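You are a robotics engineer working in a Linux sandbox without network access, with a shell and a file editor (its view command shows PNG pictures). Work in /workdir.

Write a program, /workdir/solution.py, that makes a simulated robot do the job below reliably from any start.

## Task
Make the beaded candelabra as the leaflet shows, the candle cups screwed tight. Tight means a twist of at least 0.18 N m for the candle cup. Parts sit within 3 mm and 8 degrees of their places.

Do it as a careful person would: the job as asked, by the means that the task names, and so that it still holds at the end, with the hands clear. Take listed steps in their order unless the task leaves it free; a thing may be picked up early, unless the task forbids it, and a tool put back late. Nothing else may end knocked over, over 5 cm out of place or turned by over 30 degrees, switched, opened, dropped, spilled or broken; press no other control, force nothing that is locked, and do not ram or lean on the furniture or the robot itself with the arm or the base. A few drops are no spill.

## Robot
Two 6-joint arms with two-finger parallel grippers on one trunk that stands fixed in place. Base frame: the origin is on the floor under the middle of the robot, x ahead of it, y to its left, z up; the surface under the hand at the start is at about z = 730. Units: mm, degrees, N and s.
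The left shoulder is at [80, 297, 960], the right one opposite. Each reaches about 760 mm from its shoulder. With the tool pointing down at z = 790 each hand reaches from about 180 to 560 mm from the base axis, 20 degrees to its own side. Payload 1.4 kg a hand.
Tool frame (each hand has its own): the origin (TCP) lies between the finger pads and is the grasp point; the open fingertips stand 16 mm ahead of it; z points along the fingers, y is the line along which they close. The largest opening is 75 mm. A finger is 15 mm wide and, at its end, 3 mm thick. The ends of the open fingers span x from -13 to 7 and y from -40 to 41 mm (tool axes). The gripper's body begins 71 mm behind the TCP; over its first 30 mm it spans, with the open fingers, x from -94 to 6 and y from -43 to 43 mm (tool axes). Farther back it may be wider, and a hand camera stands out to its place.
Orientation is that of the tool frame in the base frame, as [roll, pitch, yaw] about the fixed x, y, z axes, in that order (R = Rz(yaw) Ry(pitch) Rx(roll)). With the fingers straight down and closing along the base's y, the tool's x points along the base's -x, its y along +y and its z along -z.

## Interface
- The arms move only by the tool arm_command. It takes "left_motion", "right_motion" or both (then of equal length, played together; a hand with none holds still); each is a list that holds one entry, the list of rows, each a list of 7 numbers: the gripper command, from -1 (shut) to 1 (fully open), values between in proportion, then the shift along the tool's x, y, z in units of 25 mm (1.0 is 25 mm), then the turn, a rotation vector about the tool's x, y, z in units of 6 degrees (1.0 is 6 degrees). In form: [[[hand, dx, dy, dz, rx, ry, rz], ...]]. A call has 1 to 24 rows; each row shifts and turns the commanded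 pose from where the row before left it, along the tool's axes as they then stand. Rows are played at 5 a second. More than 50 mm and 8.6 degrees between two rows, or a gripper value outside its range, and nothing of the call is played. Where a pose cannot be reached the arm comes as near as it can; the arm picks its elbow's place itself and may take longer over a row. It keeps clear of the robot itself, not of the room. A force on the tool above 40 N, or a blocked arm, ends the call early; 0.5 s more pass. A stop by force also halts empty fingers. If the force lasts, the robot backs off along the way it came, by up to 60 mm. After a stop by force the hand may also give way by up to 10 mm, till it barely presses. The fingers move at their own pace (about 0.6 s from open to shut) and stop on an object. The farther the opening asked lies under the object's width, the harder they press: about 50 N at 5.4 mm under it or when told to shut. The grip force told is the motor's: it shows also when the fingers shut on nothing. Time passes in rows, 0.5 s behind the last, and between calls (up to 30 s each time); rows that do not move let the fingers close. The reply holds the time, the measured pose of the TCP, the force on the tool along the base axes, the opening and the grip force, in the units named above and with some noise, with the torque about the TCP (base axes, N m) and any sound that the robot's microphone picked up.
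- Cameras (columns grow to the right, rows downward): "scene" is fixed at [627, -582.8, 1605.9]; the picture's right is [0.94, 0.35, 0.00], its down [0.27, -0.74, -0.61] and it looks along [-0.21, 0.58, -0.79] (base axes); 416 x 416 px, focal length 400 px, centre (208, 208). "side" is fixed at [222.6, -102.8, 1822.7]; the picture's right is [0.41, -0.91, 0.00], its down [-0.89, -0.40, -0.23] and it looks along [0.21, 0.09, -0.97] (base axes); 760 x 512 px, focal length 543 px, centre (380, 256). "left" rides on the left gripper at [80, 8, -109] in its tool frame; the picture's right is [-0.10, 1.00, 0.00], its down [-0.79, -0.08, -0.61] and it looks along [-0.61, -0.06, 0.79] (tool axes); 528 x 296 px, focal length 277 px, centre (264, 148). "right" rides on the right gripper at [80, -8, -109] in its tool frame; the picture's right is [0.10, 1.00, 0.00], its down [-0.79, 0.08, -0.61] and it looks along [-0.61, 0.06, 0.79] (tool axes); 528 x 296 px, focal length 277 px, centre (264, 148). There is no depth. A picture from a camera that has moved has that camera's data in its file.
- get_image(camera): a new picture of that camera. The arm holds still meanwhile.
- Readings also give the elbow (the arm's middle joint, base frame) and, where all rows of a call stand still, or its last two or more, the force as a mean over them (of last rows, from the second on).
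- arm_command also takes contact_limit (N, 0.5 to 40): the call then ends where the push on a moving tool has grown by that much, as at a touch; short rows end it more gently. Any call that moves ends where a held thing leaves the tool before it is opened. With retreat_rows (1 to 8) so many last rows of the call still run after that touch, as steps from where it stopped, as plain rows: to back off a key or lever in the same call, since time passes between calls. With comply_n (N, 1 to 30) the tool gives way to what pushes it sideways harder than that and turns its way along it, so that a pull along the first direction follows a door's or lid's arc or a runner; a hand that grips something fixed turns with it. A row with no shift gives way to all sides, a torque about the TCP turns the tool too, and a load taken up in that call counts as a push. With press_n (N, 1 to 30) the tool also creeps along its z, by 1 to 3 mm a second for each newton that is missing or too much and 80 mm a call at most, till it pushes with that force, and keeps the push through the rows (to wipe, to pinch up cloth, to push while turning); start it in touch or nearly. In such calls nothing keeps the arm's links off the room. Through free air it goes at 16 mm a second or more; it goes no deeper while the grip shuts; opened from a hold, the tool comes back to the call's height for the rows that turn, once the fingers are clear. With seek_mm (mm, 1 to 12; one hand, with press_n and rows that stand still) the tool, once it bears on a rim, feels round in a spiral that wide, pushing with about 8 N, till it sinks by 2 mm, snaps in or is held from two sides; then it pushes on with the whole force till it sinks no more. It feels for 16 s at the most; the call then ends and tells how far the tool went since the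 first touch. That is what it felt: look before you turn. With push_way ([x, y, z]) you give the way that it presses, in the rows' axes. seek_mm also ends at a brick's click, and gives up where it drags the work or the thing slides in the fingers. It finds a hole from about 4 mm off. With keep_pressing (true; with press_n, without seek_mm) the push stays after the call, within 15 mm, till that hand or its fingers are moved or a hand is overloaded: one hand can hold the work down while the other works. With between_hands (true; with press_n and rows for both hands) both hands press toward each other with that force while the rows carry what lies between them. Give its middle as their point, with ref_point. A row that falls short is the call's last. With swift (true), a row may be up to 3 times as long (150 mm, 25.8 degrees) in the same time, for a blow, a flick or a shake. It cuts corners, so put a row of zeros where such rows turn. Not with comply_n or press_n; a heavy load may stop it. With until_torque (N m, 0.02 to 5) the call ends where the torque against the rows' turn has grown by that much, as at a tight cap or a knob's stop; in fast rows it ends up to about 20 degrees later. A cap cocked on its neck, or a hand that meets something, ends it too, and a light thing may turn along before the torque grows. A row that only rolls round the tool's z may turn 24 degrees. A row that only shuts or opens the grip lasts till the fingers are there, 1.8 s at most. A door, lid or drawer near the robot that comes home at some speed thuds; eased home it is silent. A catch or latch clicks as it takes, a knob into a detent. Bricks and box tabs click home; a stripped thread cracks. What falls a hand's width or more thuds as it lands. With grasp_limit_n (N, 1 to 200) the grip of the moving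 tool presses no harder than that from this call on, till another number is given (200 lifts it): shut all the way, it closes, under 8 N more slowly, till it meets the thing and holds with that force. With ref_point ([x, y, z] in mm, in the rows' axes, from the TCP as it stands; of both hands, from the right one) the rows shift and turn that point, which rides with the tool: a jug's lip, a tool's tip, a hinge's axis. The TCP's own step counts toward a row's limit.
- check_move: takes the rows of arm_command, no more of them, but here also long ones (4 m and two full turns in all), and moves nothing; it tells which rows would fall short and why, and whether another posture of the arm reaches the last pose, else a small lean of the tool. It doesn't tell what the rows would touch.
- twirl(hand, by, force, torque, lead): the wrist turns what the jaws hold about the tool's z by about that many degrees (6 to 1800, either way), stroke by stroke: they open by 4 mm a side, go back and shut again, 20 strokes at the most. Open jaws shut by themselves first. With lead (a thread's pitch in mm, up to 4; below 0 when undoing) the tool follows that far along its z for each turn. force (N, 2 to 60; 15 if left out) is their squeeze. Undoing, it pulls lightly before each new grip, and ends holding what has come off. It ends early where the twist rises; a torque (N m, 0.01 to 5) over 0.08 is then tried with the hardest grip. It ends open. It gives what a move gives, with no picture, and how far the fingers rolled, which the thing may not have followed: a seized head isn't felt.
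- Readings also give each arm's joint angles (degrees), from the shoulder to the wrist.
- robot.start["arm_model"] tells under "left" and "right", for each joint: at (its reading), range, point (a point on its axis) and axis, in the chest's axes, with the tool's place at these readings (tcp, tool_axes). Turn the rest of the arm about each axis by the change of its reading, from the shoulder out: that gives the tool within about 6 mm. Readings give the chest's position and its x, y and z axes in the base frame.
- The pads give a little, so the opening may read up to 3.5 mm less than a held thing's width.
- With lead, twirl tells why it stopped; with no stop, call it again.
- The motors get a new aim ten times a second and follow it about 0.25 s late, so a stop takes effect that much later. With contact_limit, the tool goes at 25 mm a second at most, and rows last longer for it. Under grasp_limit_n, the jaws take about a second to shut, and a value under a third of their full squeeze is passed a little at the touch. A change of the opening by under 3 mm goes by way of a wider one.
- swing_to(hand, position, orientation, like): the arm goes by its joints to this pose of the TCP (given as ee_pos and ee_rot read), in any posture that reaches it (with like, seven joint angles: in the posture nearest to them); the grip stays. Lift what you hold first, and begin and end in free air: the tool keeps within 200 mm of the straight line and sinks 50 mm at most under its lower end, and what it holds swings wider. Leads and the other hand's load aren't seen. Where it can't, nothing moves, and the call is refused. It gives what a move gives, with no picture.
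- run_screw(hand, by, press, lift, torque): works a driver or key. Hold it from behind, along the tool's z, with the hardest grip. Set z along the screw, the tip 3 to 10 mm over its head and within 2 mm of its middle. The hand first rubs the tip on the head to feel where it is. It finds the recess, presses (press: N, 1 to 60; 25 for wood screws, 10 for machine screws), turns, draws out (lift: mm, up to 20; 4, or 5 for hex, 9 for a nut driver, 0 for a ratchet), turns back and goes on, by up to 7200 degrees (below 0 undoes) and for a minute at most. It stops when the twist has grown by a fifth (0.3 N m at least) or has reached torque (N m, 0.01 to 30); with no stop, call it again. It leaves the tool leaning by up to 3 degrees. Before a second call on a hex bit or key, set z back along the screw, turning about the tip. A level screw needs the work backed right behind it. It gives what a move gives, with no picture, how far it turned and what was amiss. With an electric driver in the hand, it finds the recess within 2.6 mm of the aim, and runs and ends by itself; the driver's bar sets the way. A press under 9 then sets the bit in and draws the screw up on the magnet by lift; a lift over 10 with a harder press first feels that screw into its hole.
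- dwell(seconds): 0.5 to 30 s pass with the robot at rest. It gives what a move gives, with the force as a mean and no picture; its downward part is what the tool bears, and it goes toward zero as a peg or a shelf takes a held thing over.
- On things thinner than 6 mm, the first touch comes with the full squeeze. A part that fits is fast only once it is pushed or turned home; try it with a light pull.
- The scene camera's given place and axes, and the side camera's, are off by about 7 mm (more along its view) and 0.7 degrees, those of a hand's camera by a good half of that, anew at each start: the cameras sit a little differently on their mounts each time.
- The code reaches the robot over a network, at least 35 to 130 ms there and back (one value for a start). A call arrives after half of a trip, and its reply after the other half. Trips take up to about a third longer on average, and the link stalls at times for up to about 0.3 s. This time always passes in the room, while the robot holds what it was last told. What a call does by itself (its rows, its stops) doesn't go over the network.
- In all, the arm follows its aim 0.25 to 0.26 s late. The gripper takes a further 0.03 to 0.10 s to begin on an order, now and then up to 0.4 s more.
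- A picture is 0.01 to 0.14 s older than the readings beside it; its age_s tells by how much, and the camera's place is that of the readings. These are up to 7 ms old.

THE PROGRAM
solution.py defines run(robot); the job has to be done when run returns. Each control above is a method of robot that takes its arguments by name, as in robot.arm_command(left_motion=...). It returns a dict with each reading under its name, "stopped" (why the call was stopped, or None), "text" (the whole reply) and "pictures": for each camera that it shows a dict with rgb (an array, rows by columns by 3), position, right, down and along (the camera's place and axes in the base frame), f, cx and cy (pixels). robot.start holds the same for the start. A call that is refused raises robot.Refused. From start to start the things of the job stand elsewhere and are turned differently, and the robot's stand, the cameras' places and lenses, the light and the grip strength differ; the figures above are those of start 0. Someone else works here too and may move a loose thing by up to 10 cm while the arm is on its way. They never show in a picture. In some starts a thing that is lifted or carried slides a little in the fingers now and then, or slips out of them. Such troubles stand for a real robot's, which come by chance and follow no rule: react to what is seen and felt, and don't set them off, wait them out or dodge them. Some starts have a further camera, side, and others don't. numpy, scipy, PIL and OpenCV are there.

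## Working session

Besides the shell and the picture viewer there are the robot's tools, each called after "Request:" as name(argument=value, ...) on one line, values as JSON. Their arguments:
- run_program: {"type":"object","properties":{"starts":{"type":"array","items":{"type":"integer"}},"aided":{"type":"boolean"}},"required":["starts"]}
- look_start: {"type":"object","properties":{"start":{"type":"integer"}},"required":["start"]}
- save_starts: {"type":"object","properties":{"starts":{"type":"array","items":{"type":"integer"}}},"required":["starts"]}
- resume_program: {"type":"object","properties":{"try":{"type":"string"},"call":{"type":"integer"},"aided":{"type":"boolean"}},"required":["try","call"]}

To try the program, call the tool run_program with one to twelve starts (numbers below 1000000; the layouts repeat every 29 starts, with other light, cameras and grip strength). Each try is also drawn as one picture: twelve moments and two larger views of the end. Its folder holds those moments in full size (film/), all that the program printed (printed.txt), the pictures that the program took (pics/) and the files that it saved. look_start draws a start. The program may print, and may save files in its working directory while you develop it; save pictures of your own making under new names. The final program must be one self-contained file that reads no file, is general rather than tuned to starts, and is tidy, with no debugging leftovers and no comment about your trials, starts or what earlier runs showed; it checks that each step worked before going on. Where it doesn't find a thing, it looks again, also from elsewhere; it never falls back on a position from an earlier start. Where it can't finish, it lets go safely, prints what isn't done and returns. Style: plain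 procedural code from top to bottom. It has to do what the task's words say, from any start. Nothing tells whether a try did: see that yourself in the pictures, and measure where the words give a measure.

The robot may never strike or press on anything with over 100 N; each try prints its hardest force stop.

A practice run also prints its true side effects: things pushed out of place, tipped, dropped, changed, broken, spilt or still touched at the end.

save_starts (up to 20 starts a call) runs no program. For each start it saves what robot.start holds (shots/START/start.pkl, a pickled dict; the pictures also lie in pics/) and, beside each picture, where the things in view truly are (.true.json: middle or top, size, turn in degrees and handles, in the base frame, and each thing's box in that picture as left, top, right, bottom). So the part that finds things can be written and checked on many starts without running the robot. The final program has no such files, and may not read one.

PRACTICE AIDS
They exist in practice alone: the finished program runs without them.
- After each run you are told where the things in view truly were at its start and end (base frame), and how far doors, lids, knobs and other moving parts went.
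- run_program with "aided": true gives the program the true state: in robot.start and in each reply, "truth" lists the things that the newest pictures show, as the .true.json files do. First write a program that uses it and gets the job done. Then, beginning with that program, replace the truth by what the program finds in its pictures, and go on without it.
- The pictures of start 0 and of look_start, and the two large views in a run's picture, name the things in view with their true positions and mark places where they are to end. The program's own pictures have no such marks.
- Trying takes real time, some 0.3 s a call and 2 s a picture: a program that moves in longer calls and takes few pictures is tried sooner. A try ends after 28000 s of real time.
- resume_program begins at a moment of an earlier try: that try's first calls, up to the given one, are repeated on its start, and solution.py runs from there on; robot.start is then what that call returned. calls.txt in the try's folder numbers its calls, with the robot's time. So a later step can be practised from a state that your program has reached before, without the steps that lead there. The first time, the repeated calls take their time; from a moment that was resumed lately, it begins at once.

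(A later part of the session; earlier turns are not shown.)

```bash
cd /workdir; ls; ls dev runs; wc -l dev/*.py; cat dev/lib0.py; cat dev/common.py
```

```text
dev
pics
runs
shots
solution.py
start0
dev:
cal0.py
cal1.py
cal2.py
cal3.py
colstat.py
common.py
crops.py
kin.py
lib0.py
pnp0.py
reach.py
rep.py
show.py
vis0.py

runs:
003_start3
004_start0
005_start31
005_start9
006_start10
006_start13
006_start17
006_start22
006_start34
006_start9
   53 dev/cal0.py
   22 dev/cal1.py
   48 dev/cal2.py
   66 dev/cal3.py
   38 dev/colstat.py
   10 dev/common.py
   20 dev/crops.py
   27 dev/kin.py
   71 dev/lib0.py
   19 dev/pnp0.py
   34 dev/reach.py
   18 dev/rep.py
   11 dev/show.py
   66 dev/vis0.py
  503 total
import numpy as np, time, pickle, cv2
from scipy.spatial.transform import Rotation as Rot
HANDS=('left','right')
SH={'left':np.array([60.,300,960]),'right':np.array([60.,-300,960])}
def rz(a): c,s=np.cos(np.radians(a)),np.sin(np.radians(a));return np.array([[c,-s,0],[s,c,0],[0,0,1]])
def ry(a): c,s=np.cos(np.radians(a)),np.sin(np.radians(a));return np.array([[c,0,s],[0,1,0],[-s,0,c]])
def rx(a): c,s=np.cos(np.radians(a)),np.sin(np.radians(a));return np.array([[1,0,0],[0,c,-s],[0,s,c]])
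def ori(h,t): return rz(h)@ry(-t)@np.diag([-1.,1,-1])
TOOL=np.array([[0,0,1.],[0,1,0],[-1,0,0]])
def fk(h,q):
    R=rz(q[0]);p=SH[h]+R@[20,0,0]
    R=R@ry(q[1]);p=p+R@[0,0,264]
    R=R@ry(q[2]-90);p=p+R@[245,0,60]
    R=R@ry(q[3]);p=p+R@[74,0,0]
    R=R@rz(q[4])@rx(q[5])@TOOL
    return p+R@[44,0,166.3],R
def ik(h,p,R):
    w=p-SH[h]-R@np.array([44.,0,166.3])
    a1=np.degrees(np.arctan2(w[1],w[0]));r=np.hypot(w[0],w[1])
    M=rz(-a1)@R
    z=M[:,2];a5=np.degrees(np.arcsin(z[1]));pit=np.arctan2(-z[2],z[0])
    N=(ry(np.degrees(pit))@rz(a5)).T@M
    a6=np.degrees(np.arctan2(N[1,0],-N[2,0]))
    u=r-20-74*np.cos(pit);v=w[2]+74*np.sin(pit)
    L1,L2=264,np.hypot(245,60);d=np.hypot(u,v)
    c=(d*d-L1*L1-L2*L2)/(2*L1*L2)
    if abs(c)>1: return None
    e=np.arccos(c);a2=np.arctan2(u,v)-np.arctan2(L2*np.sin(e),L1+L2*np.cos(e))
    a3=e+np.arctan2(60,245)
    a4=pit-(a2+a3-np.pi/2)
    return np.array([a1,*np.degrees([a2,a3,a4]),a5,a6])
def pose(r,h):
    return np.array(r[h+'_ee_pos']), Rot.from_euler('xyz', r[h+'_ee_rot'], degrees=True).as_matrix()
def rows_for(p0,R0,poses,g):
    rows=[]
    for p,R in poses:
        rows.append([float(g),*map(float,R0.T@(p-p0)/25),*map(float,Rot.from_matrix(R0.T@R).as_rotvec(degrees=True)/6)])
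        p0,R0=p,R
    return rows
class Bot:
    def __init__(s,robot):
        s.r=robot;s.cmd={h:pose(robot.start,h) for h in HANDS};s.g={h:1 for h in HANDS};s.log=[];s.last=robot.start
    def go(s,step=40,still=0,**k):
        t=time.time()
        tg={h:k.pop(h) for h in HANDS if h in k}
        qs={h:(ik(h,*s.cmd[h]),ik(h,np.array(tg[h][0],float),tg[h][1])) for h in tg}
        for h in tg:
            if qs[h][1] is None or abs(qs[h][1][3])>87 or abs(qs[h][1][5])>117: print('UNREACHABLE',h,tg[h][0],qs[h][1]);return s.last
        n=1
        while True:
            rows={h:rows_for(*s.cmd[h],[fk(h,a+(b-a)*(i+1)/n) for i in range(n)],s.g[h]) for h,(a,b) in qs.items()}
            if all(np.linalg.norm(x[1:4])*25<=step and np.linalg.norm(x[4:])*6<8 for h in rows for x in rows[h]): break
            n+=1
        for h in rows: rows[h]+=[[float(s.g[h]),0,0,0,0,0,0]]*still
        for i in range(0,n+still,24):
            r=s.r.arm_command(**{h+'_motion':[rows[h][i:i+24]] for h in rows},**k)
        s.last=r
        for h in tg:
            s.cmd[h]=fk(h,qs[h][1]);pp,RR=pose(r,h)
            print('go',h,s.cmd[h][0].round(1),n,'err',(pp-s.cmd[h][0]).round(1),Rot.from_matrix(RR@s.cmd[h][1].T).as_rotvec(degrees=True).round(2),'F',r[h+'_wrist_force'],'w',r[h+'_width'],round(time.time()-t,2),r['stopped'])
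            if r['stopped'] or 'out of reach' in r['text']: s.cmd[h]=(pp,RR);print([l for l in r['text'].split('\n') if len(l)>70])
        return r
    def pic(s,c,tag=''):
        t=time.time()
        r=s.r.get_image(camera=c);p=r['pictures'][c]
        s.log.append(dict(cam=c,tag=tag,pic=p,read={k:v for k,v in s.last.items() if k not in('pictures','truth','arm_model')},truth=r.get('truth'),cmd=dict(s.cmd)))
        print('pic',c,tag,round(time.time()-t,2))
        return p
    def save(s): pickle.dump(s.log,open('log.pkl','wb'))
def rad(h,az,r,z,dh=0,t=0):
    return SH[h]*[1,1,0]+[r*np.cos(np.radians(az)),r*np.sin(np.radians(az)),z],ori(az+dh,t)
import json,pickle,numpy as np,cv2
def load(i):
    s=pickle.load(open(f'/workdir/shots/{i}/start.pkl','rb'))
    t={}
    for c in ['scene','side','left','right']:
        try:
            for x in json.load(open(f'/workdir/shots/{i}/pics/000_{c}.true.json'))['things']:
                t[(x['name'],tuple(x['centre']))]=x
        except FileNotFoundError: pass
    return s,list(t.values())
```

```bash
cd /workdir; cat dev/vis0.py; cat dev/cal3.py; cat solution.py | tail -80
```

```text
import numpy as np,cv2
from scipy.spatial.transform import Rotation as Rot
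def ball(R,h): return [(np.sqrt(R*R-z*z),z) for z in np.linspace(-h/2,h/2,7)]
SHAPE={'blue':ball(13,21),'green':ball(16,26),'red':[(8,-10),(13,-3),(13,3),(8,10)],'orange':[(9,-12),(10,-6),(10,6),(9,12)],
 'white':[(11,-6),(12,-4),(12,4),(11,6)],'dish':[(22.5,-5),(22.5,5)],'cup':[(7,-18),(13.5,-6),(13.5,18)]}
NAME={'blue':'blue','gree':'green','red ':'red','oran':'orange','whit':'white','drip':'dish','cand':'cup'}
def feats(rgb,sig=0.7):
    l=np.log(cv2.GaussianBlur(rgb.astype(np.float32),(0,0),sig)+8)
    F=np.dstack([l[...,0]-l[...,1],l[...,1]-l[...,2],l.mean(2)])
    low=F[170:,90:440].reshape(-1,3)
    return F-np.median(low[low[:,2]<np.percentile(low[:,2],35)],0)
def masks(F):
    a,b,L=F[...,0],F[...,1],F[...,2]
    return {'blue':(a+b<-0.33)&(b<-0.2),'green':(a<-0.22)&(b>0.1),'red':(a>0.33)&(b<0.3*a),
      'orange':(a>0.3)&(b>0.43)&(b<3.1*a-0.2)&(b>0.8*a),'white':(b<0.06)&(b>-0.08)&(abs(a)<0.08)&(L>0.85),'brass':(b-2.2*a>0.13)&(a>-0.1)&(b>0.2)}
def project(cam,P):
    p,R=cam;q=(np.asarray(P)-p)@R
    return q[...,:2]/q[...,2:]*277+[263.5,147.5]
def ray(cam,u): return cam[1]@np.array([(u[0]-263.5)/277,(u[1]-147.5)/277,1])
def onplane(cam,u,z): d=ray(cam,u);return cam[0]+d*(z-cam[0][2])/d[2]
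ANG=np.linspace(0,2*np.pi,32,endpoint=False)
def cloud(kind): return np.array([[r*np.cos(t),r*np.sin(t),z] for r,z in SHAPE[kind] for t in ANG])
CL={k:cloud(k) for k in SHAPE}
def outline(cam,kind,P):
    u=project(cam,CL[kind]+P);return u[cv2.convexHull(u.astype(np.float32),returnPoints=False)[:,0]]
def centroid(poly):
    m=cv2.moments(poly.astype(np.float32));return np.array([m['m10'],m['m01']])/max(m['m00'],1e-6),m['m00']
def camof(p): return np.array(p['position']),Rot.from_matrix(np.array([p['right'],p['down'],p['along']]).T).as_matrix()
def contour(cam,kind,P,n=40):
    o=outline(cam,kind,P);o=np.vstack([o,o[:1]]);s=np.r_[0,np.cumsum(np.linalg.norm(np.diff(o,axis=0),axis=1))]
    t=np.linspace(0,s[-1],n,endpoint=False);c=np.c_[np.interp(t,s,o[:,0]),np.interp(t,s,o[:,1])]
    d=np.roll(c,-1,0)-np.roll(c,1,0);nn=np.c_[d[:,1],-d[:,0]];nn/=np.linalg.norm(nn,axis=1)[:,None]
    return c,nn*np.sign(np.sum(nn*(c-c.mean(0))))
def sample(im,u): return cv2.remap(im,u[...,0].astype(np.float32),u[...,1].astype(np.float32),cv2.INTER_LINEAR,borderMode=cv2.BORDER_REPLICATE)
def refine(rgb,cam,kind,P):
    im=rgb.astype(np.float32);im=im-0.6*im.mean(2,keepdims=True)
    c,n=contour(cam,kind,P);sh=np.zeros(3);s=np.arange(-3,3.01,0.25)
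    A=np.c_[n,np.ones(len(n))]
    for it in range(3):
        pr=sample(im,(c+sh[:2]+sh[2]*n)[:,None]+s[None,:,None]*n[:,None])
        g=np.linalg.norm(pr[:,4:]-pr[:,:-4],axis=2)*np.exp(-s[2:-2]**2/18)
        w=np.maximum(g-0.7*g.max(1,keepdims=True),0);e=(w*s[2:-2]).sum(1)/(w.sum(1)+1e-9)
        W=np.ones(len(e))
        for _ in range(5):
            d=np.linalg.lstsq(A*W[:,None],e*W,rcond=None)[0];r=e-A@d;W=1/np.sqrt(1+(r/0.5)**2)
        sh+=d
    return project(cam,P)+sh[:2],sh[2],np.median(abs(r))
def blobs(rgb,cam,kinds=('blue','green','red','orange','white')):
    F=feats(rgb);M=masks(F);out=[]
    dark=cv2.morphologyEx(((F[...,2]<0.35)&(np.hypot(F[...,0],F[...,1])<0.15)).astype(np.uint8),cv2.MORPH_OPEN,np.ones((3,3)))
    n,lab,st,_=cv2.connectedComponentsWithStats(dark);dark=cv2.dilate((st[lab,4]>1500).astype(np.uint8)*dark,np.ones((5,5)))
    for kind in kinds:
        m=cv2.morphologyEx(M['brass' if kind in('dish','cup') else kind].astype(np.uint8),cv2.MORPH_CLOSE,np.ones((3,3)))
        m=cv2.morphologyEx(m,cv2.MORPH_OPEN,np.ones((3,3)))
        for c in cv2.findContours(m,cv2.RETR_EXTERNAL,cv2.CHAIN_APPROX_NONE)[0]:
            if len(c)<12: continue
            h=cv2.convexHull(c)[:,0];u,A=centroid(h);A+=len(c)/2
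            if ray(cam,u)[2]>-0.2: continue
            P=onplane(cam,u,735+SHAPE[kind][-1][1])
            uo,Ao=centroid(outline(cam,kind,P));P=onplane(cam,u+project(cam,P)-uo,P[2])
            if not 0.55<A/Ao<1.5: continue
            o=outline(cam,kind,P)
            if (o<1).any() or (o>[526,294]).any() or dark[h[:,1],h[:,0]].any(): continue
            v,grow,err=refine(rgb,cam,kind,P)
            out.append((kind,v,A/Ao,grow,err,np.linalg.norm(P-cam[0])))
    return out
import sys;sys.path.insert(0,'dev')
from lib0 import *
from vis0 import *
from scipy.optimize import least_squares
import common,itertools,os
np.set_printoptions(precision=2,suppress=True,linewidth=220)
def rots(ax,a):
    v=np.zeros((len(a),3));v[:,ax]=a;return Rot.from_rotvec(v,degrees=True).as_matrix()
def RV(v): return Rot.from_rotvec(v,degrees=True).as_matrix()
GROUPS=dict(off=[4,5,7,8,5,5],mp=[3]*3,mr=[.4]*3,gain=[1.5]*6,quad=[1]*6,cub=[1]*6,sag=[2]*3,tilt=[1]*2,shift=[4]*3,link=[4]*6,mis=[1]*8,f=[3,3,3,.03])
def unpack(w,names):
    z={k:np.zeros(len(v)) for k,v in GROUPS.items()};i=0
    for k in names: n=len(GROUPS[k]);z[k]=w[i:i+n]*GROUPS[k];i+=n
    return z
def cams(h,z,Q,mp,mR):
    a=np.radians(np.cumsum(Q[:,1:4],1)-[0,90,90]);l4=np.cos(a[:,2]);l3=np.cos(a[:,1]-0.24)+0.3*l4
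    d=(Q-[0,25,85,50,0,0])/50
    q=Q+z['off']+z['gain']*d+z['quad']*d*d+z['cub']*d**3
    q[:,1:4]+=z['sag']*np.c_[np.sin(a[:,0])+l3*.7-1,l3-1,l4-.3]
    k=z['link'];m=z['mis']
    R=RV([*z['tilt'],0])@rots(2,q[:,0]);p=SH[h]+z['shift']+R@[20+k[0],k[1],0]
    R=R@RV([m[0],0,0])@rots(1,q[:,1]);p=p+R@[0,0,264+k[2]]
    R=R@RV([m[1],0,m[2]])@rots(1,q[:,2]-90);p=p+R@[245+k[3],0,60]
    R=R@RV([m[3],0,m[4]])@rots(1,q[:,3]);p=p+R@[74+k[4],0,k[5]]
    R=R@RV([m[5],0,0])@rots(2,q[:,4])@RV([0,m[6],0])@rots(0,q[:,5])@TOOL
    return p+R@([44,0,166.3]+mp+z['mp']),R@mR@RV(z['mr'])
def proj(c,I,P,z=None):
    q=np.einsum('ni,nij->nj',P-c[0][I],c[1][I]);x=q[:,:2]/q[:,2:]
    f=z['f'] if z else np.zeros(4)
    return x*(277+f[0])*(1+f[3]*(x**2).sum(1,keepdims=True))+[263.5,147.5]+f[1:3]
def data(run,h):
    fn=f'{run}/obs_{h}.pkl'
    if os.path.exists(fn): return pickle.load(open(fn,'rb'))
    L=pickle.load(open(run+'/log.pkl','rb'))
    s,T=common.load(int(run.split('start')[1]))
    T=[(NAME[x['name'][:4]],np.array(x['centre'])) for x in T if x['tilt']<5]
    T=[(k,np.r_[P[:2],(730 if P[2]-SHAPE[k][-1][1]<735 else 739)+SHAPE[k][-1][1]]) for k,P in T]
    PP=np.array([t[1] for t in T]);KK=np.array([t[0] for t in T])
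    p,R=pose(s,h);c=camof(s['pictures'][h]);mp,mR=R.T@(c[0]-p),R.T@c[1]
    V=[x for x in L if x['cam']==h and x['tag']=='cal'];Q=[];B=[]
    for i,x in enumerate(V):
        c=camof(x['pic']);R=c[1]@mR.T;Q.append(ik(h,c[0]-R@mp,R));B+=[(i,*b) for b in blobs(x['pic']['rgb'],c)]
    Q=np.array(Q);I=np.array([b[0] for b in B]);K=np.array([b[1] for b in B]);U=np.array([b[2] for b in B])
    def assoc(z):
        c=cams(h,z,Q,mp,mR)
        d=np.array([np.linalg.norm(proj(c,I,P)-U,axis=1)+1e3*(K!=k) for k,P in T]);return d.argmin(0),d.min(0)
    best=max(itertools.product(range(-6,7,2),repeat=3),key=lambda d:np.exp(-(assoc(unpack(np.r_[0,0,0,d]/GROUPS['off'],['off']))[1]/12)**2).sum())
    names=['off','mp','mr','gain'];w=np.r_[np.r_[0,0,0,best]/GROUPS['off'],np.zeros(12)]
    for gate in (25,15,9,6):
        J,d=assoc(unpack(w,names));m=d<gate
        w=least_squares(lambda w:np.r_[(proj(cams(h,unpack(w,names),Q,mp,mR),I[m],PP[J[m]])-U[m]).ravel(),w*.5],w,loss='soft_l1',f_scale=gate/5).x
    D=(Q,I[m],J[m],U[m],PP,KK,mp,mR,w);pickle.dump(D,open(fn,'wb'));return D
def fit(h,D,names):
    Q,I,J,U,PP,KK,mp,mR,w0=D;n=sum(len(GROUPS[k]) for k in names)
    def f(w):
        z=unpack(w,names);return np.r_[(proj(cams(h,z,Q,mp,mR),I,PP[J],z)-U).ravel(),w*.5]
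    r=least_squares(f,np.r_[w0[:12],np.zeros(n-12)],loss='soft_l1',f_scale=1.)
    return unpack(r.x,names),r.fun[:2*len(I)].reshape(-1,2)
if __name__=='__main__':
  B=['off','mp','mr']
  models=[[],['gain'],['gain','quad'],['gain','quad','cub'],['gain','sag'],['gain','tilt','shift'],['gain','link'],['gain','mis'],['gain','f'],['tilt','shift','link','mis','sag'],list(GROUPS)[3:]]
  print(models)
  for run in sys.argv[1:]:
    for h in HANDS:
        D=data(run,h)
        print(run,h,len(D[1]),np.array([np.mean(abs(fit(h,D,B+m)[1])) for m in models]))
    w=p-SH[h]-R@np.array([44.,0,166.3])
    a1=np.degrees(np.arctan2(w[1],w[0]));r=np.hypot(w[0],w[1])
    M=rz(-a1)@R
    z=M[:,2];a5=np.degrees(np.arcsin(z[1]));pit=np.arctan2(-z[2],z[0])
    N=(ry(np.degrees(pit))@rz(a5)).T@M
    a6=np.degrees(np.arctan2(N[1,0],-N[2,0]))
    u=r-20-74*np.cos(pit);v=w[2]+74*np.sin(pit)
    L1,L2=264,np.hypot(245,60);d=np.hypot(u,v)
    c=(d*d-L1*L1-L2*L2)/(2*L1*L2)
    if abs(c)>1: return None
    e=np.arccos(c);a2=np.arctan2(u,v)-np.arctan2(L2*np.sin(e),L1+L2*np.cos(e))
    a3=e+np.arctan2(60,245)
    a4=pit-(a2+a3-np.pi/2)
    return np.array([a1,*np.degrees([a2,a3,a4]),a5,a6])
def pose(r,h):
    return np.array(r[h+'_ee_pos']), Rot.from_euler('xyz', r[h+'_ee_rot'], degrees=True).as_matrix()
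def rows_for(p0,R0,poses,g):
    rows=[]
    for p,R in poses:
        rows.append([float(g),*map(float,R0.T@(p-p0)/25),*map(float,Rot.from_matrix(R0.T@R).as_rotvec(degrees=True)/6)])
        p0,R0=p,R
    return rows
class Bot:
    def __init__(s,robot):
        s.r=robot;s.cmd={h:pose(robot.start,h) for h in HANDS};s.g={h:1 for h in HANDS};s.log=[];s.last=robot.start
    def go(s,step=40,still=0,**k):
        t=time.time()
        tg={h:k.pop(h) for h in HANDS if h in k}
        qs={h:(ik(h,*s.cmd[h]),ik(h,np.array(tg[h][0],float),tg[h][1])) for h in tg}
        for h in tg:
            if qs[h][1] is None or abs(qs[h][1][3])>87 or abs(qs[h][1][5])>117: print('UNREACHABLE',h,tg[h][0],qs[h][1]);return s.last
        n=1
        while True:
            rows={h:rows_for(*s.cmd[h],[fk(h,a+(b-a)*(i+1)/n) for i in range(n)],s.g[h]) for h,(a,b) in qs.items()}
            if all(np.linalg.norm(x[1:4])*25<=step and np.linalg.norm(x[4:])*6<8 for h in rows for x in rows[h]): break
            n+=1
        for h in rows: rows[h]+=[[float(s.g[h]),0,0,0,0,0,0]]*still
        for i in range(0,n+still,24):
            r=s.r.arm_command(**{h+'_motion':[rows[h][i:i+24]] for h in rows},**k)
        s.last=r
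        for h in tg:
            s.cmd[h]=fk(h,qs[h][1]);pp,RR=pose(r,h)
            print('go',h,s.cmd[h][0].round(1),n,'err',(pp-s.cmd[h][0]).round(1),Rot.from_matrix(RR@s.cmd[h][1].T).as_rotvec(degrees=True).round(2),'F',r[h+'_wrist_force'],'w',r[h+'_width'],round(time.time()-t,2),r['stopped'])
            if r['stopped'] or 'out of reach' in r['text']: s.cmd[h]=(pp,RR);print([l for l in r['text'].split('\n') if len(l)>70])
        return r
    def pic(s,c,tag=''):
        t=time.time()
        r=s.r.get_image(camera=c);p=r['pictures'][c]
        s.log.append(dict(cam=c,tag=tag,pic=p,read={k:v for k,v in s.last.items() if k not in('pictures','truth','arm_model')},truth=r.get('truth'),cmd=dict(s.cmd)))
        print('pic',c,tag,round(time.time()-t,2))
        return p
    def save(s): pickle.dump(s.log,open('log.pkl','wb'))
def rad(h,az,r,z,dh=0,t=0):
    return SH[h]*[1,1,0]+[r*np.cos(np.radians(az)),r*np.sin(np.radians(az)),z],ori(az+dh,t)
def lookat(h,rng):
    sg=1 if h=='left' else -1
    while True:
        az=rng.uniform(-45,35);r=rng.uniform(260,640);z=rng.uniform(830,1020);dh=rng.uniform(-70,50);t=rng.uniform(0,48)
        p,R=rad(h,az*sg,r,z,dh*sg,t);q=ik(h,p,R)
        if q is None or abs(q[3])>80 or abs(q[5])>100 or q[2]<28: continue
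        c=p+R@[80,0,-109];d=R@[-0.61,0,0.79]
        if p[0]>650 or p[1]*sg>480 or p[1]*sg<0 or c[0]<210: continue
        if min(p[2],c[2])<945 and min(np.hypot(max(abs(v[0]-530)-40,0),max(abs(v[1])-150,0)) for v in (p,c,(p+c)/2))<90: continue
        dd=R@[-0.45,0,0.89];g=c+dd*(740-c[2])/dd[2]
        if np.hypot((g[0]-500)/180,g[1]/330)>1: continue
        return p,R
def run(robot):
    b=Bot(robot);rng=np.random.default_rng(int(abs(robot.start['left_ee_pos'][1])))
    for k in range(32):
        while True:
            l,r=lookat('left',rng),lookat('right',rng)
            w=[x[0]+x[1]@[-44,0,-200] for x in (l,r)]
            if l[0][1]-r[0][1]>260 and w[0][1]-w[1][1]>330: break
        up=lambda x:(np.r_[x[0][:2],max(x[0][2],950)],x[1])
        ok=lambda h,x:x if ik(h,*up(x)) is None else up(x)
        if min(b.cmd[h][0][2] for h in HANDS)<945: b.go(**{h:ok(h,b.cmd[h]) for h in HANDS})
        b.go(left=ok('left',l),right=ok('right',r))
        b.go(left=l,right=r,still=1)
        b.pic('left','cal');b.pic('right','cal')
    b.save()
```

View /workdir/start0/pics/000_scene.png

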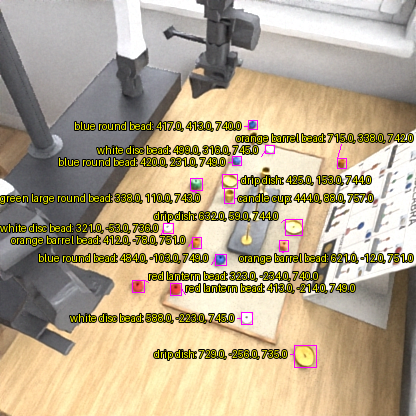

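```bash
cd /workdir; ls runs/004_start0 runs/004_start0/pics runs/005_start9/pics pics; cat runs/004_start0/printed.txt | head -60; cat dev/show.py
```

```text
pics:
a.png
b.png

runs/004_start0:
calls.txt
film
film.png
pics
printed.txt
solution.py

runs/004_start0/pics:
000_left.json
000_left.png
000_right.json
000_right.png
000_scene.json
000_scene.png
000_side.json
000_side.png
002_left.json
002_left.png
004_left.json
004_left.png
007_left.json
007_left.png
009_left.json
009_left.png
013_left.json
013_left.png
015_right.json
015_right.png
018_right.json
018_right.png
019_side.json
019_side.png
020_scene.json
020_scene.png

runs/005_start9/pics:
000_left.json
000_left.png
000_right.json
000_right.png
000_scene.json
000_scene.png
000_side.json
000_side.png
001_scene.json
001_scene.png
002_side.json
002_side.png
004_left.json
004_left.png
005_right.json
005_right.png
007_left.json
007_left.png
008_right.json
008_right.png
011_left.json
011_left.png
012_right.json
012_right.png
014_left.json
014_left.png
015_right.json
015_right.png
017_left.json
017_left.png
018_right.json
018_right.png
021_left.json
021_left.png
022_right.json
022_right.png
024_left.json
024_left.png
025_right.json
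025_right.png
028_left.json
028_left.png
029_right.json
029_right.png
031_left.json
031_left.png
032_right.json
032_right.png
034_left.json
034_left.png
035_right.json
035_right.png
038_left.json
038_left.png
039_right.json
039_right.png
041_left.json
041_left.png
042_right.json
042_right.png
044_left.json
044_left.png
045_right.json
045_right.png
050_left.json
050_left.png
054_left.json
054_left.png
057_left.json
057_left.png
060_left.json
060_left.png
064_left.json
064_left.png
067_left.json
067_left.png
070_left.json
070_left.png
072_left.json
072_left.png
075_left.json
075_left.png
077_left.json
077_left.png
079_left.json
079_left.png
081_left.json
081_left.png
083_left.json
083_left.png
086_left.json
086_left.png
088_right.json
088_right.png
090_right.json
090_right.png
093_right.json
093_right.png
094_left.json
094_left.png
096_left.json
096_left.png
099_right.json
099_right.png
102_right.json
102_right.png
['Refused', 'start']
dict_keys(['stopped', 'text', 'time', 'left_ee_pos', 'left_ee_rot', 'left_wrist_force', 'left_moment', 'left_width', 'left_grip_force', 'left_joint angles', 'left_elbow', 'right_ee_pos', 'right_ee_rot', 'right_wrist_force', 'right_moment', 'right_width', 'right_grip_force', 'right_joint angles', 'right_elbow', 'chest position', 'chest axes', 'truth', 'pictures', 'arm_model'])
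[{'name': 'blue round bead', 'centre': [417.0, 413.0, 740.0], 'size': [28.0, 26.0, 21.0], 'yaw': 80.0, 'tilt': 0, 'foot_top_z': [730.0, 751.0]}, {'name': 'white disc bead', 'centre': [588.0, -223.0, 745.0], 'size': [26.0, 24.0, 12.0], 'yaw': 21.0, 'tilt': 0, 'foot_top_z': [739.0, 751.0]}, {'name': 'orange barrel bead', 'centre': [621.0, -12.0, 751.0], 'size': [22.0, 20.0, 24.0], 'yaw': -116.0, 'tilt': 0, 'foot_top_z': [739.0, 763.0]}, {'name': 'drip dish', 'centre': [425.0, 153.0, 744.0], 'size': [45.0, 45.0, 10.0], 'yaw': -60.0, 'tilt': 0, 'foot_top_z': [739.0, 749.0]}, {'name': 'green large round bead', 'centre': [338.0, 110.0, 743.0], 'size': [34.0, 32.0, 26.0], 'yaw': -71.0, 'tilt': 0, 'foot_top_z': [730.0, 756.0]}, {'name': 'white disc bead', 'centre': [499.0, 316.0, 745.0], 'size': [26.0, 24.0, 12.0], 'yaw': -90.0, 'tilt': 0, 'foot_top_z': [739.0, 751.0]}, {'name': 'red lantern bead', 'centre': [323.0, -234.0, 740.0], 'size': [28.0, 26.0, 20.0], 'yaw': 121.0, 'tilt': 0, 'foot_top_z': [730.0, 750.0]}, {'name': 'orange barrel bead', 'centre': [715.0, 338.0, 742.0], 'size': [22.0, 20.0, 24.0], 'yaw': -127.0, 'tilt': 0, 'foot_top_z': [730.0, 754.0]}, {'name': 'red lantern bead', 'centre': [413.0, -214.0, 749.0], 'size': [28.0, 26.0, 20.0], 'yaw': -125.0, 'tilt': 3, 'foot_top_z': [738.0, 760.0]}, {'name': 'blue round bead', 'centre': [420.0, 231.0, 749.0], 'size': [28.0, 26.0, 21.0], 'yaw': 114.0, 'tilt': 0, 'foot_top_z': [739.0, 760.0]}, {'name': 'drip dish', 'centre': [632.0, 59.0, 744.0], 'size': [45.0, 45.0, 10.0], 'yaw': -5.0, 'tilt': 0, 'foot_top_z': [739.0, 749.0]}, {'name': 'blue round bead', 'centre': [484.0, -103.0, 749.0], 'size': [28.0, 26.0, 21.0], 'yaw': 2.0, 'tilt': 0, 'foot_top_z': [739.0, 760.0]}, {'name': 'white disc bead', 'centre': [321.0, -53.0, 736.0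], 'size': [26.0, 24.0, 12.0], 'yaw': 45.0, 'tilt': 0, 'foot_top_z': [730.0, 742.0]}, {'name': 'orange barrel bead', 'centre': [412.0, -78.0, 751.0], 'size': [22.0, 20.0, 24.0], 'yaw': 0.0, 'tilt': 2, 'foot_top_z': [739.0, 764.0]}, {'name': 'drip dish', 'centre': [729.0, -256.0, 735.0], 'size': [45.0, 45.0, 10.0], 'yaw': -63.0, 'tilt': 0, 'foot_top_z': [730.0, 740.0]}, {'name': 'candle cup', 'centre': [444.0, 88.0, 757.0], 'size': [28.0, 27.0, 36.0], 'yaw': -157.0, 'tilt': 0, 'foot_top_z': [739.0, 775.0]}]
go left [450. 150. 960.] 8 err [-1.  -0.3  0.2] [-0.06  0.13 -0.03] [] 1.96 None
time: 2.2
left_ee_pos: [449.0, 149.7, 960.2]
left_ee_rot: [-179.9, 14.9, 160.0]
left_wrist_force: [-2.9, 1.7, -0.4]
left_moment: [0.02, 0.02, 0.02]
left_width: 75.0
left_grip_force: 0.1
left_joint angles: [21.1, 28.5, 0.0, 72.7, 63.9, 90.2, 1.1]
left_elbow: [196.0, 248.1, 1191.8]
right_ee_pos: [294.9, -407.1, 963.2]
right_ee_rot: [-179.4, 0.1, 179.7]
right_wrist_force: [-0.9, 0.1, -0.1]
right_moment: [0.0, 0.0, -0.04]
right_width: 75.0
right_grip_force: 0.0
right_joint angles: [-20.7, 5.7, 0.0, 102.4, 71.6, 90.5, -20.5]
right_elbow: [103.0, -315.9, 1223.0]
left joints allow a turn about the tool's z of: [120.0, -120.0]
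chest position: [0.2, -0.1, 959.8]
chest axes: [[1.0, 0.0, 0.0], [0.0, 1.0, 0.0], [0.0, 0.0, 1.0]]
dict_keys(['stopped', 'text', 'time', 'left_ee_pos', 'left_ee_rot', 'left_wrist_force', 'left_moment', 'left_width', 'left_grip_force', 'left_joint angles', 'left_elbow', 'right_ee_pos', 'right_ee_rot', 'right_wrist_force', 'right_moment', 'right_width', 'right_grip_force', 'right_joint angles', 'right_elbow', "left joints allow a turn about the tool's z of", 'chest position', 'chest axes', 'truth', 'pictures'])
taken
dict_keys(['stopped', 'text', 'taken', 'truth', 'pictures'])
go left [600.  60. 930.] 8 err [ 0.4 -0.6  1.1] [-0.24 -0.25 -0.42] [] 2.54 None
go left [680. 100. 900.] 4 err [-59.5 -29.8  19.9] [ 0.51  2.45 -3.7 ] [] 1.42 None
go left [680.   0. 900.] 4 err [-63.4  60.   16.5] [1.69 6.48 0.7 ] [] 0.74 None
go left [450. 150. 930.] 12 err [-57.7  55.2  45.6] [1.55 5.5  0.95] [] 4.39 None
go left [490. 140. 850.] 4 err [-68.2  57.2  43.8] [1.26 5.15 0.56] [] 1.53 None
go right [ 460. -110.  850.] 15 err [-1.6 -1.1  0.3] [-0.1   0.3  -0.16] [] 3.94 None
go right [440. -40. 880.] 8 err [ 0.4 -0.2 -0.2] [-0.33 -0.12 -0.2 ] [] 2.82 None
go right [440.5 -40.  880. ] 1 err [ 0.  -0.2 -0.1] [-0.23 -0.14 -0.2 ] [] 0.9 None
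go right [441. -40. 880.] 1 err [ 0.4 -0.8  0.4] [-0.23 -0.14 -0.2 ] [] 0.77 None
go right [441.5 -40.  880. ] 1 err [0.1 0.4 0.7] [-0.24 -0.22 -0.15] [] 0.9 None
go right [442. -40. 880.] 1 err [0.4 0.  0.5] [-0.24 -0.22 -0.25] [] 0.73 None
go right [443. -40. 880.] 1 err [0.5 0.1 0.6] [-0.24 -0.22 -0.25] [] 0.87 None
go right [444. -40. 880.] 1 err [0.5 0.6 0.5] [-0.34 -0.2  -0.25] [] 0.99 None
go right [445. -40. 880.] 1 err [ 0.5 -0.1  0.5] [-0.34 -0.2  -0.25] [] 0.77 None
go right [446. -40. 880.] 1 err [ 0.  -0.1  0.8] [-0.34 -0.2  -0.25] [] 1.8 None
go right [445. -40. 880.] 1 err [0.7 0.1 0.4] [-0.42 -0.1  -0.2 ] [] 0.93 None
go right [444. -40. 880.] 1 err [ 0.6 -0.1  0.1] [-0.41 -0.02 -0.15] [] 0.92 None
go right [443. -40. 880.] 1 err [ 0.2 -0.4 -1.1] [-0.49  0.09 -0.1 ] [] 1.15 None
go right [442. -40. 880.] 1 err [ 0.  -0.9 -1. ] [-0.49  0.09 -0.1 ] [] 1.13 None
go right [441. -40. 880.] 1 err [-0.3 -1.  -1.3] [-0.49  0.09  0.  ] [] 1.04 None
go right [440. -40. 880.] 1 err [-0.4 -1.   0.2] [-0.41 -0.02  0.05] [] 0.8 None
go right [439. -40. 880.] 1 err [-0.4 -1.5 -1.3] [-0.51  0.    0.05] [] 1.83 None
go right [438. -40. 880.] 1 err [-0.2 -0.6 -1.3] [-0.49  0.09  0.1 ] [] 0.8 None
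time: 28.9
left_ee_pos: [422.2, 197.2, 893.0]
left_ee_rot: [-179.8, 19.6, 165.6]
left_wrist_force: [0.6, 0.5, 0.2]
left_moment: [0.03, 0.03, -0.03]
left_width: 75.0
left_grip_force: 0.2
left_joint angles: [15.8, 17.1, 0.0, 104.8, 38.6, 90.3, 1.3]
left_elbow: [154.2, 273.1, 1211.8]
right_ee_pos: [437.8, -40.6, 878.7]
import sys;sys.path.insert(0,'dev')
from lib0 import *
from vis0 import *
L=pickle.load(open(sys.argv[1]+'/log.pkl','rb'))
ims=[]
for x in [x for x in L if x['tag']=='cal'][::2][:12]:
    c=camof(x['pic']);im=x['pic']['rgb'][...,::-1].copy()
    for kind,u,*r in blobs(x['pic']['rgb'],c,list(SHAPE)):
        P=onplane(c,u,735+SHAPE[kind][-1][1]);cv2.polylines(im,[(outline(c,kind,P)*16).astype(np.int32)],True,(255,0,255),1,cv2.LINE_AA,4)
    ims.append(im[::-1,::-1])
cv2.imwrite('pics/a.png',np.vstack([np.hstack(ims[i:i+3]) for i in range(0,len(ims),3)]))
```

View /workdir/start0/pics/000_side.png

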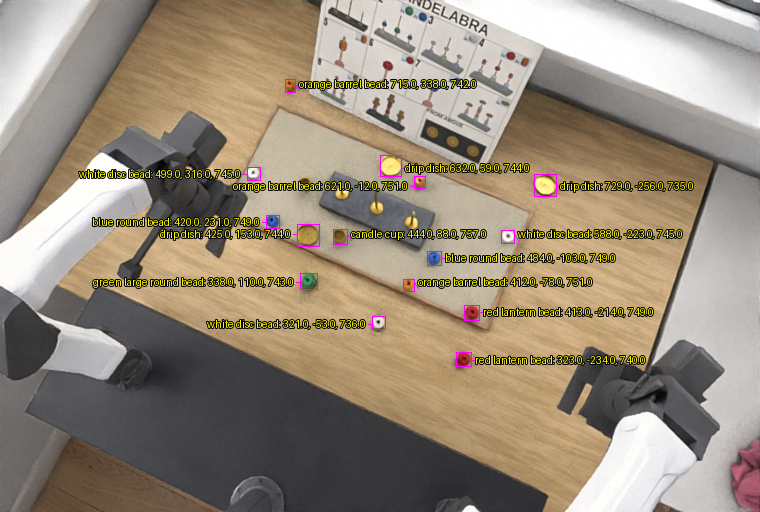

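```bash
cd /workdir; python3 -c "
import cv2,numpy as np
fs=['002_left','004_left','009_left','013_left','015_right','018_right']
ims=[cv2.imread(f'runs/004_start0/pics/{f}.png')[::-1,::-1] for f in fs]
cv2.imwrite('pics/a.png',cv2.resize(np.vstack([np.hstack(ims[i:i+2]) for i in (0,2,4)]),None,fx=1.4,fy=1.4,interpolation=cv2.INTER_CUBIC))
"
```

```text
(no output)
```

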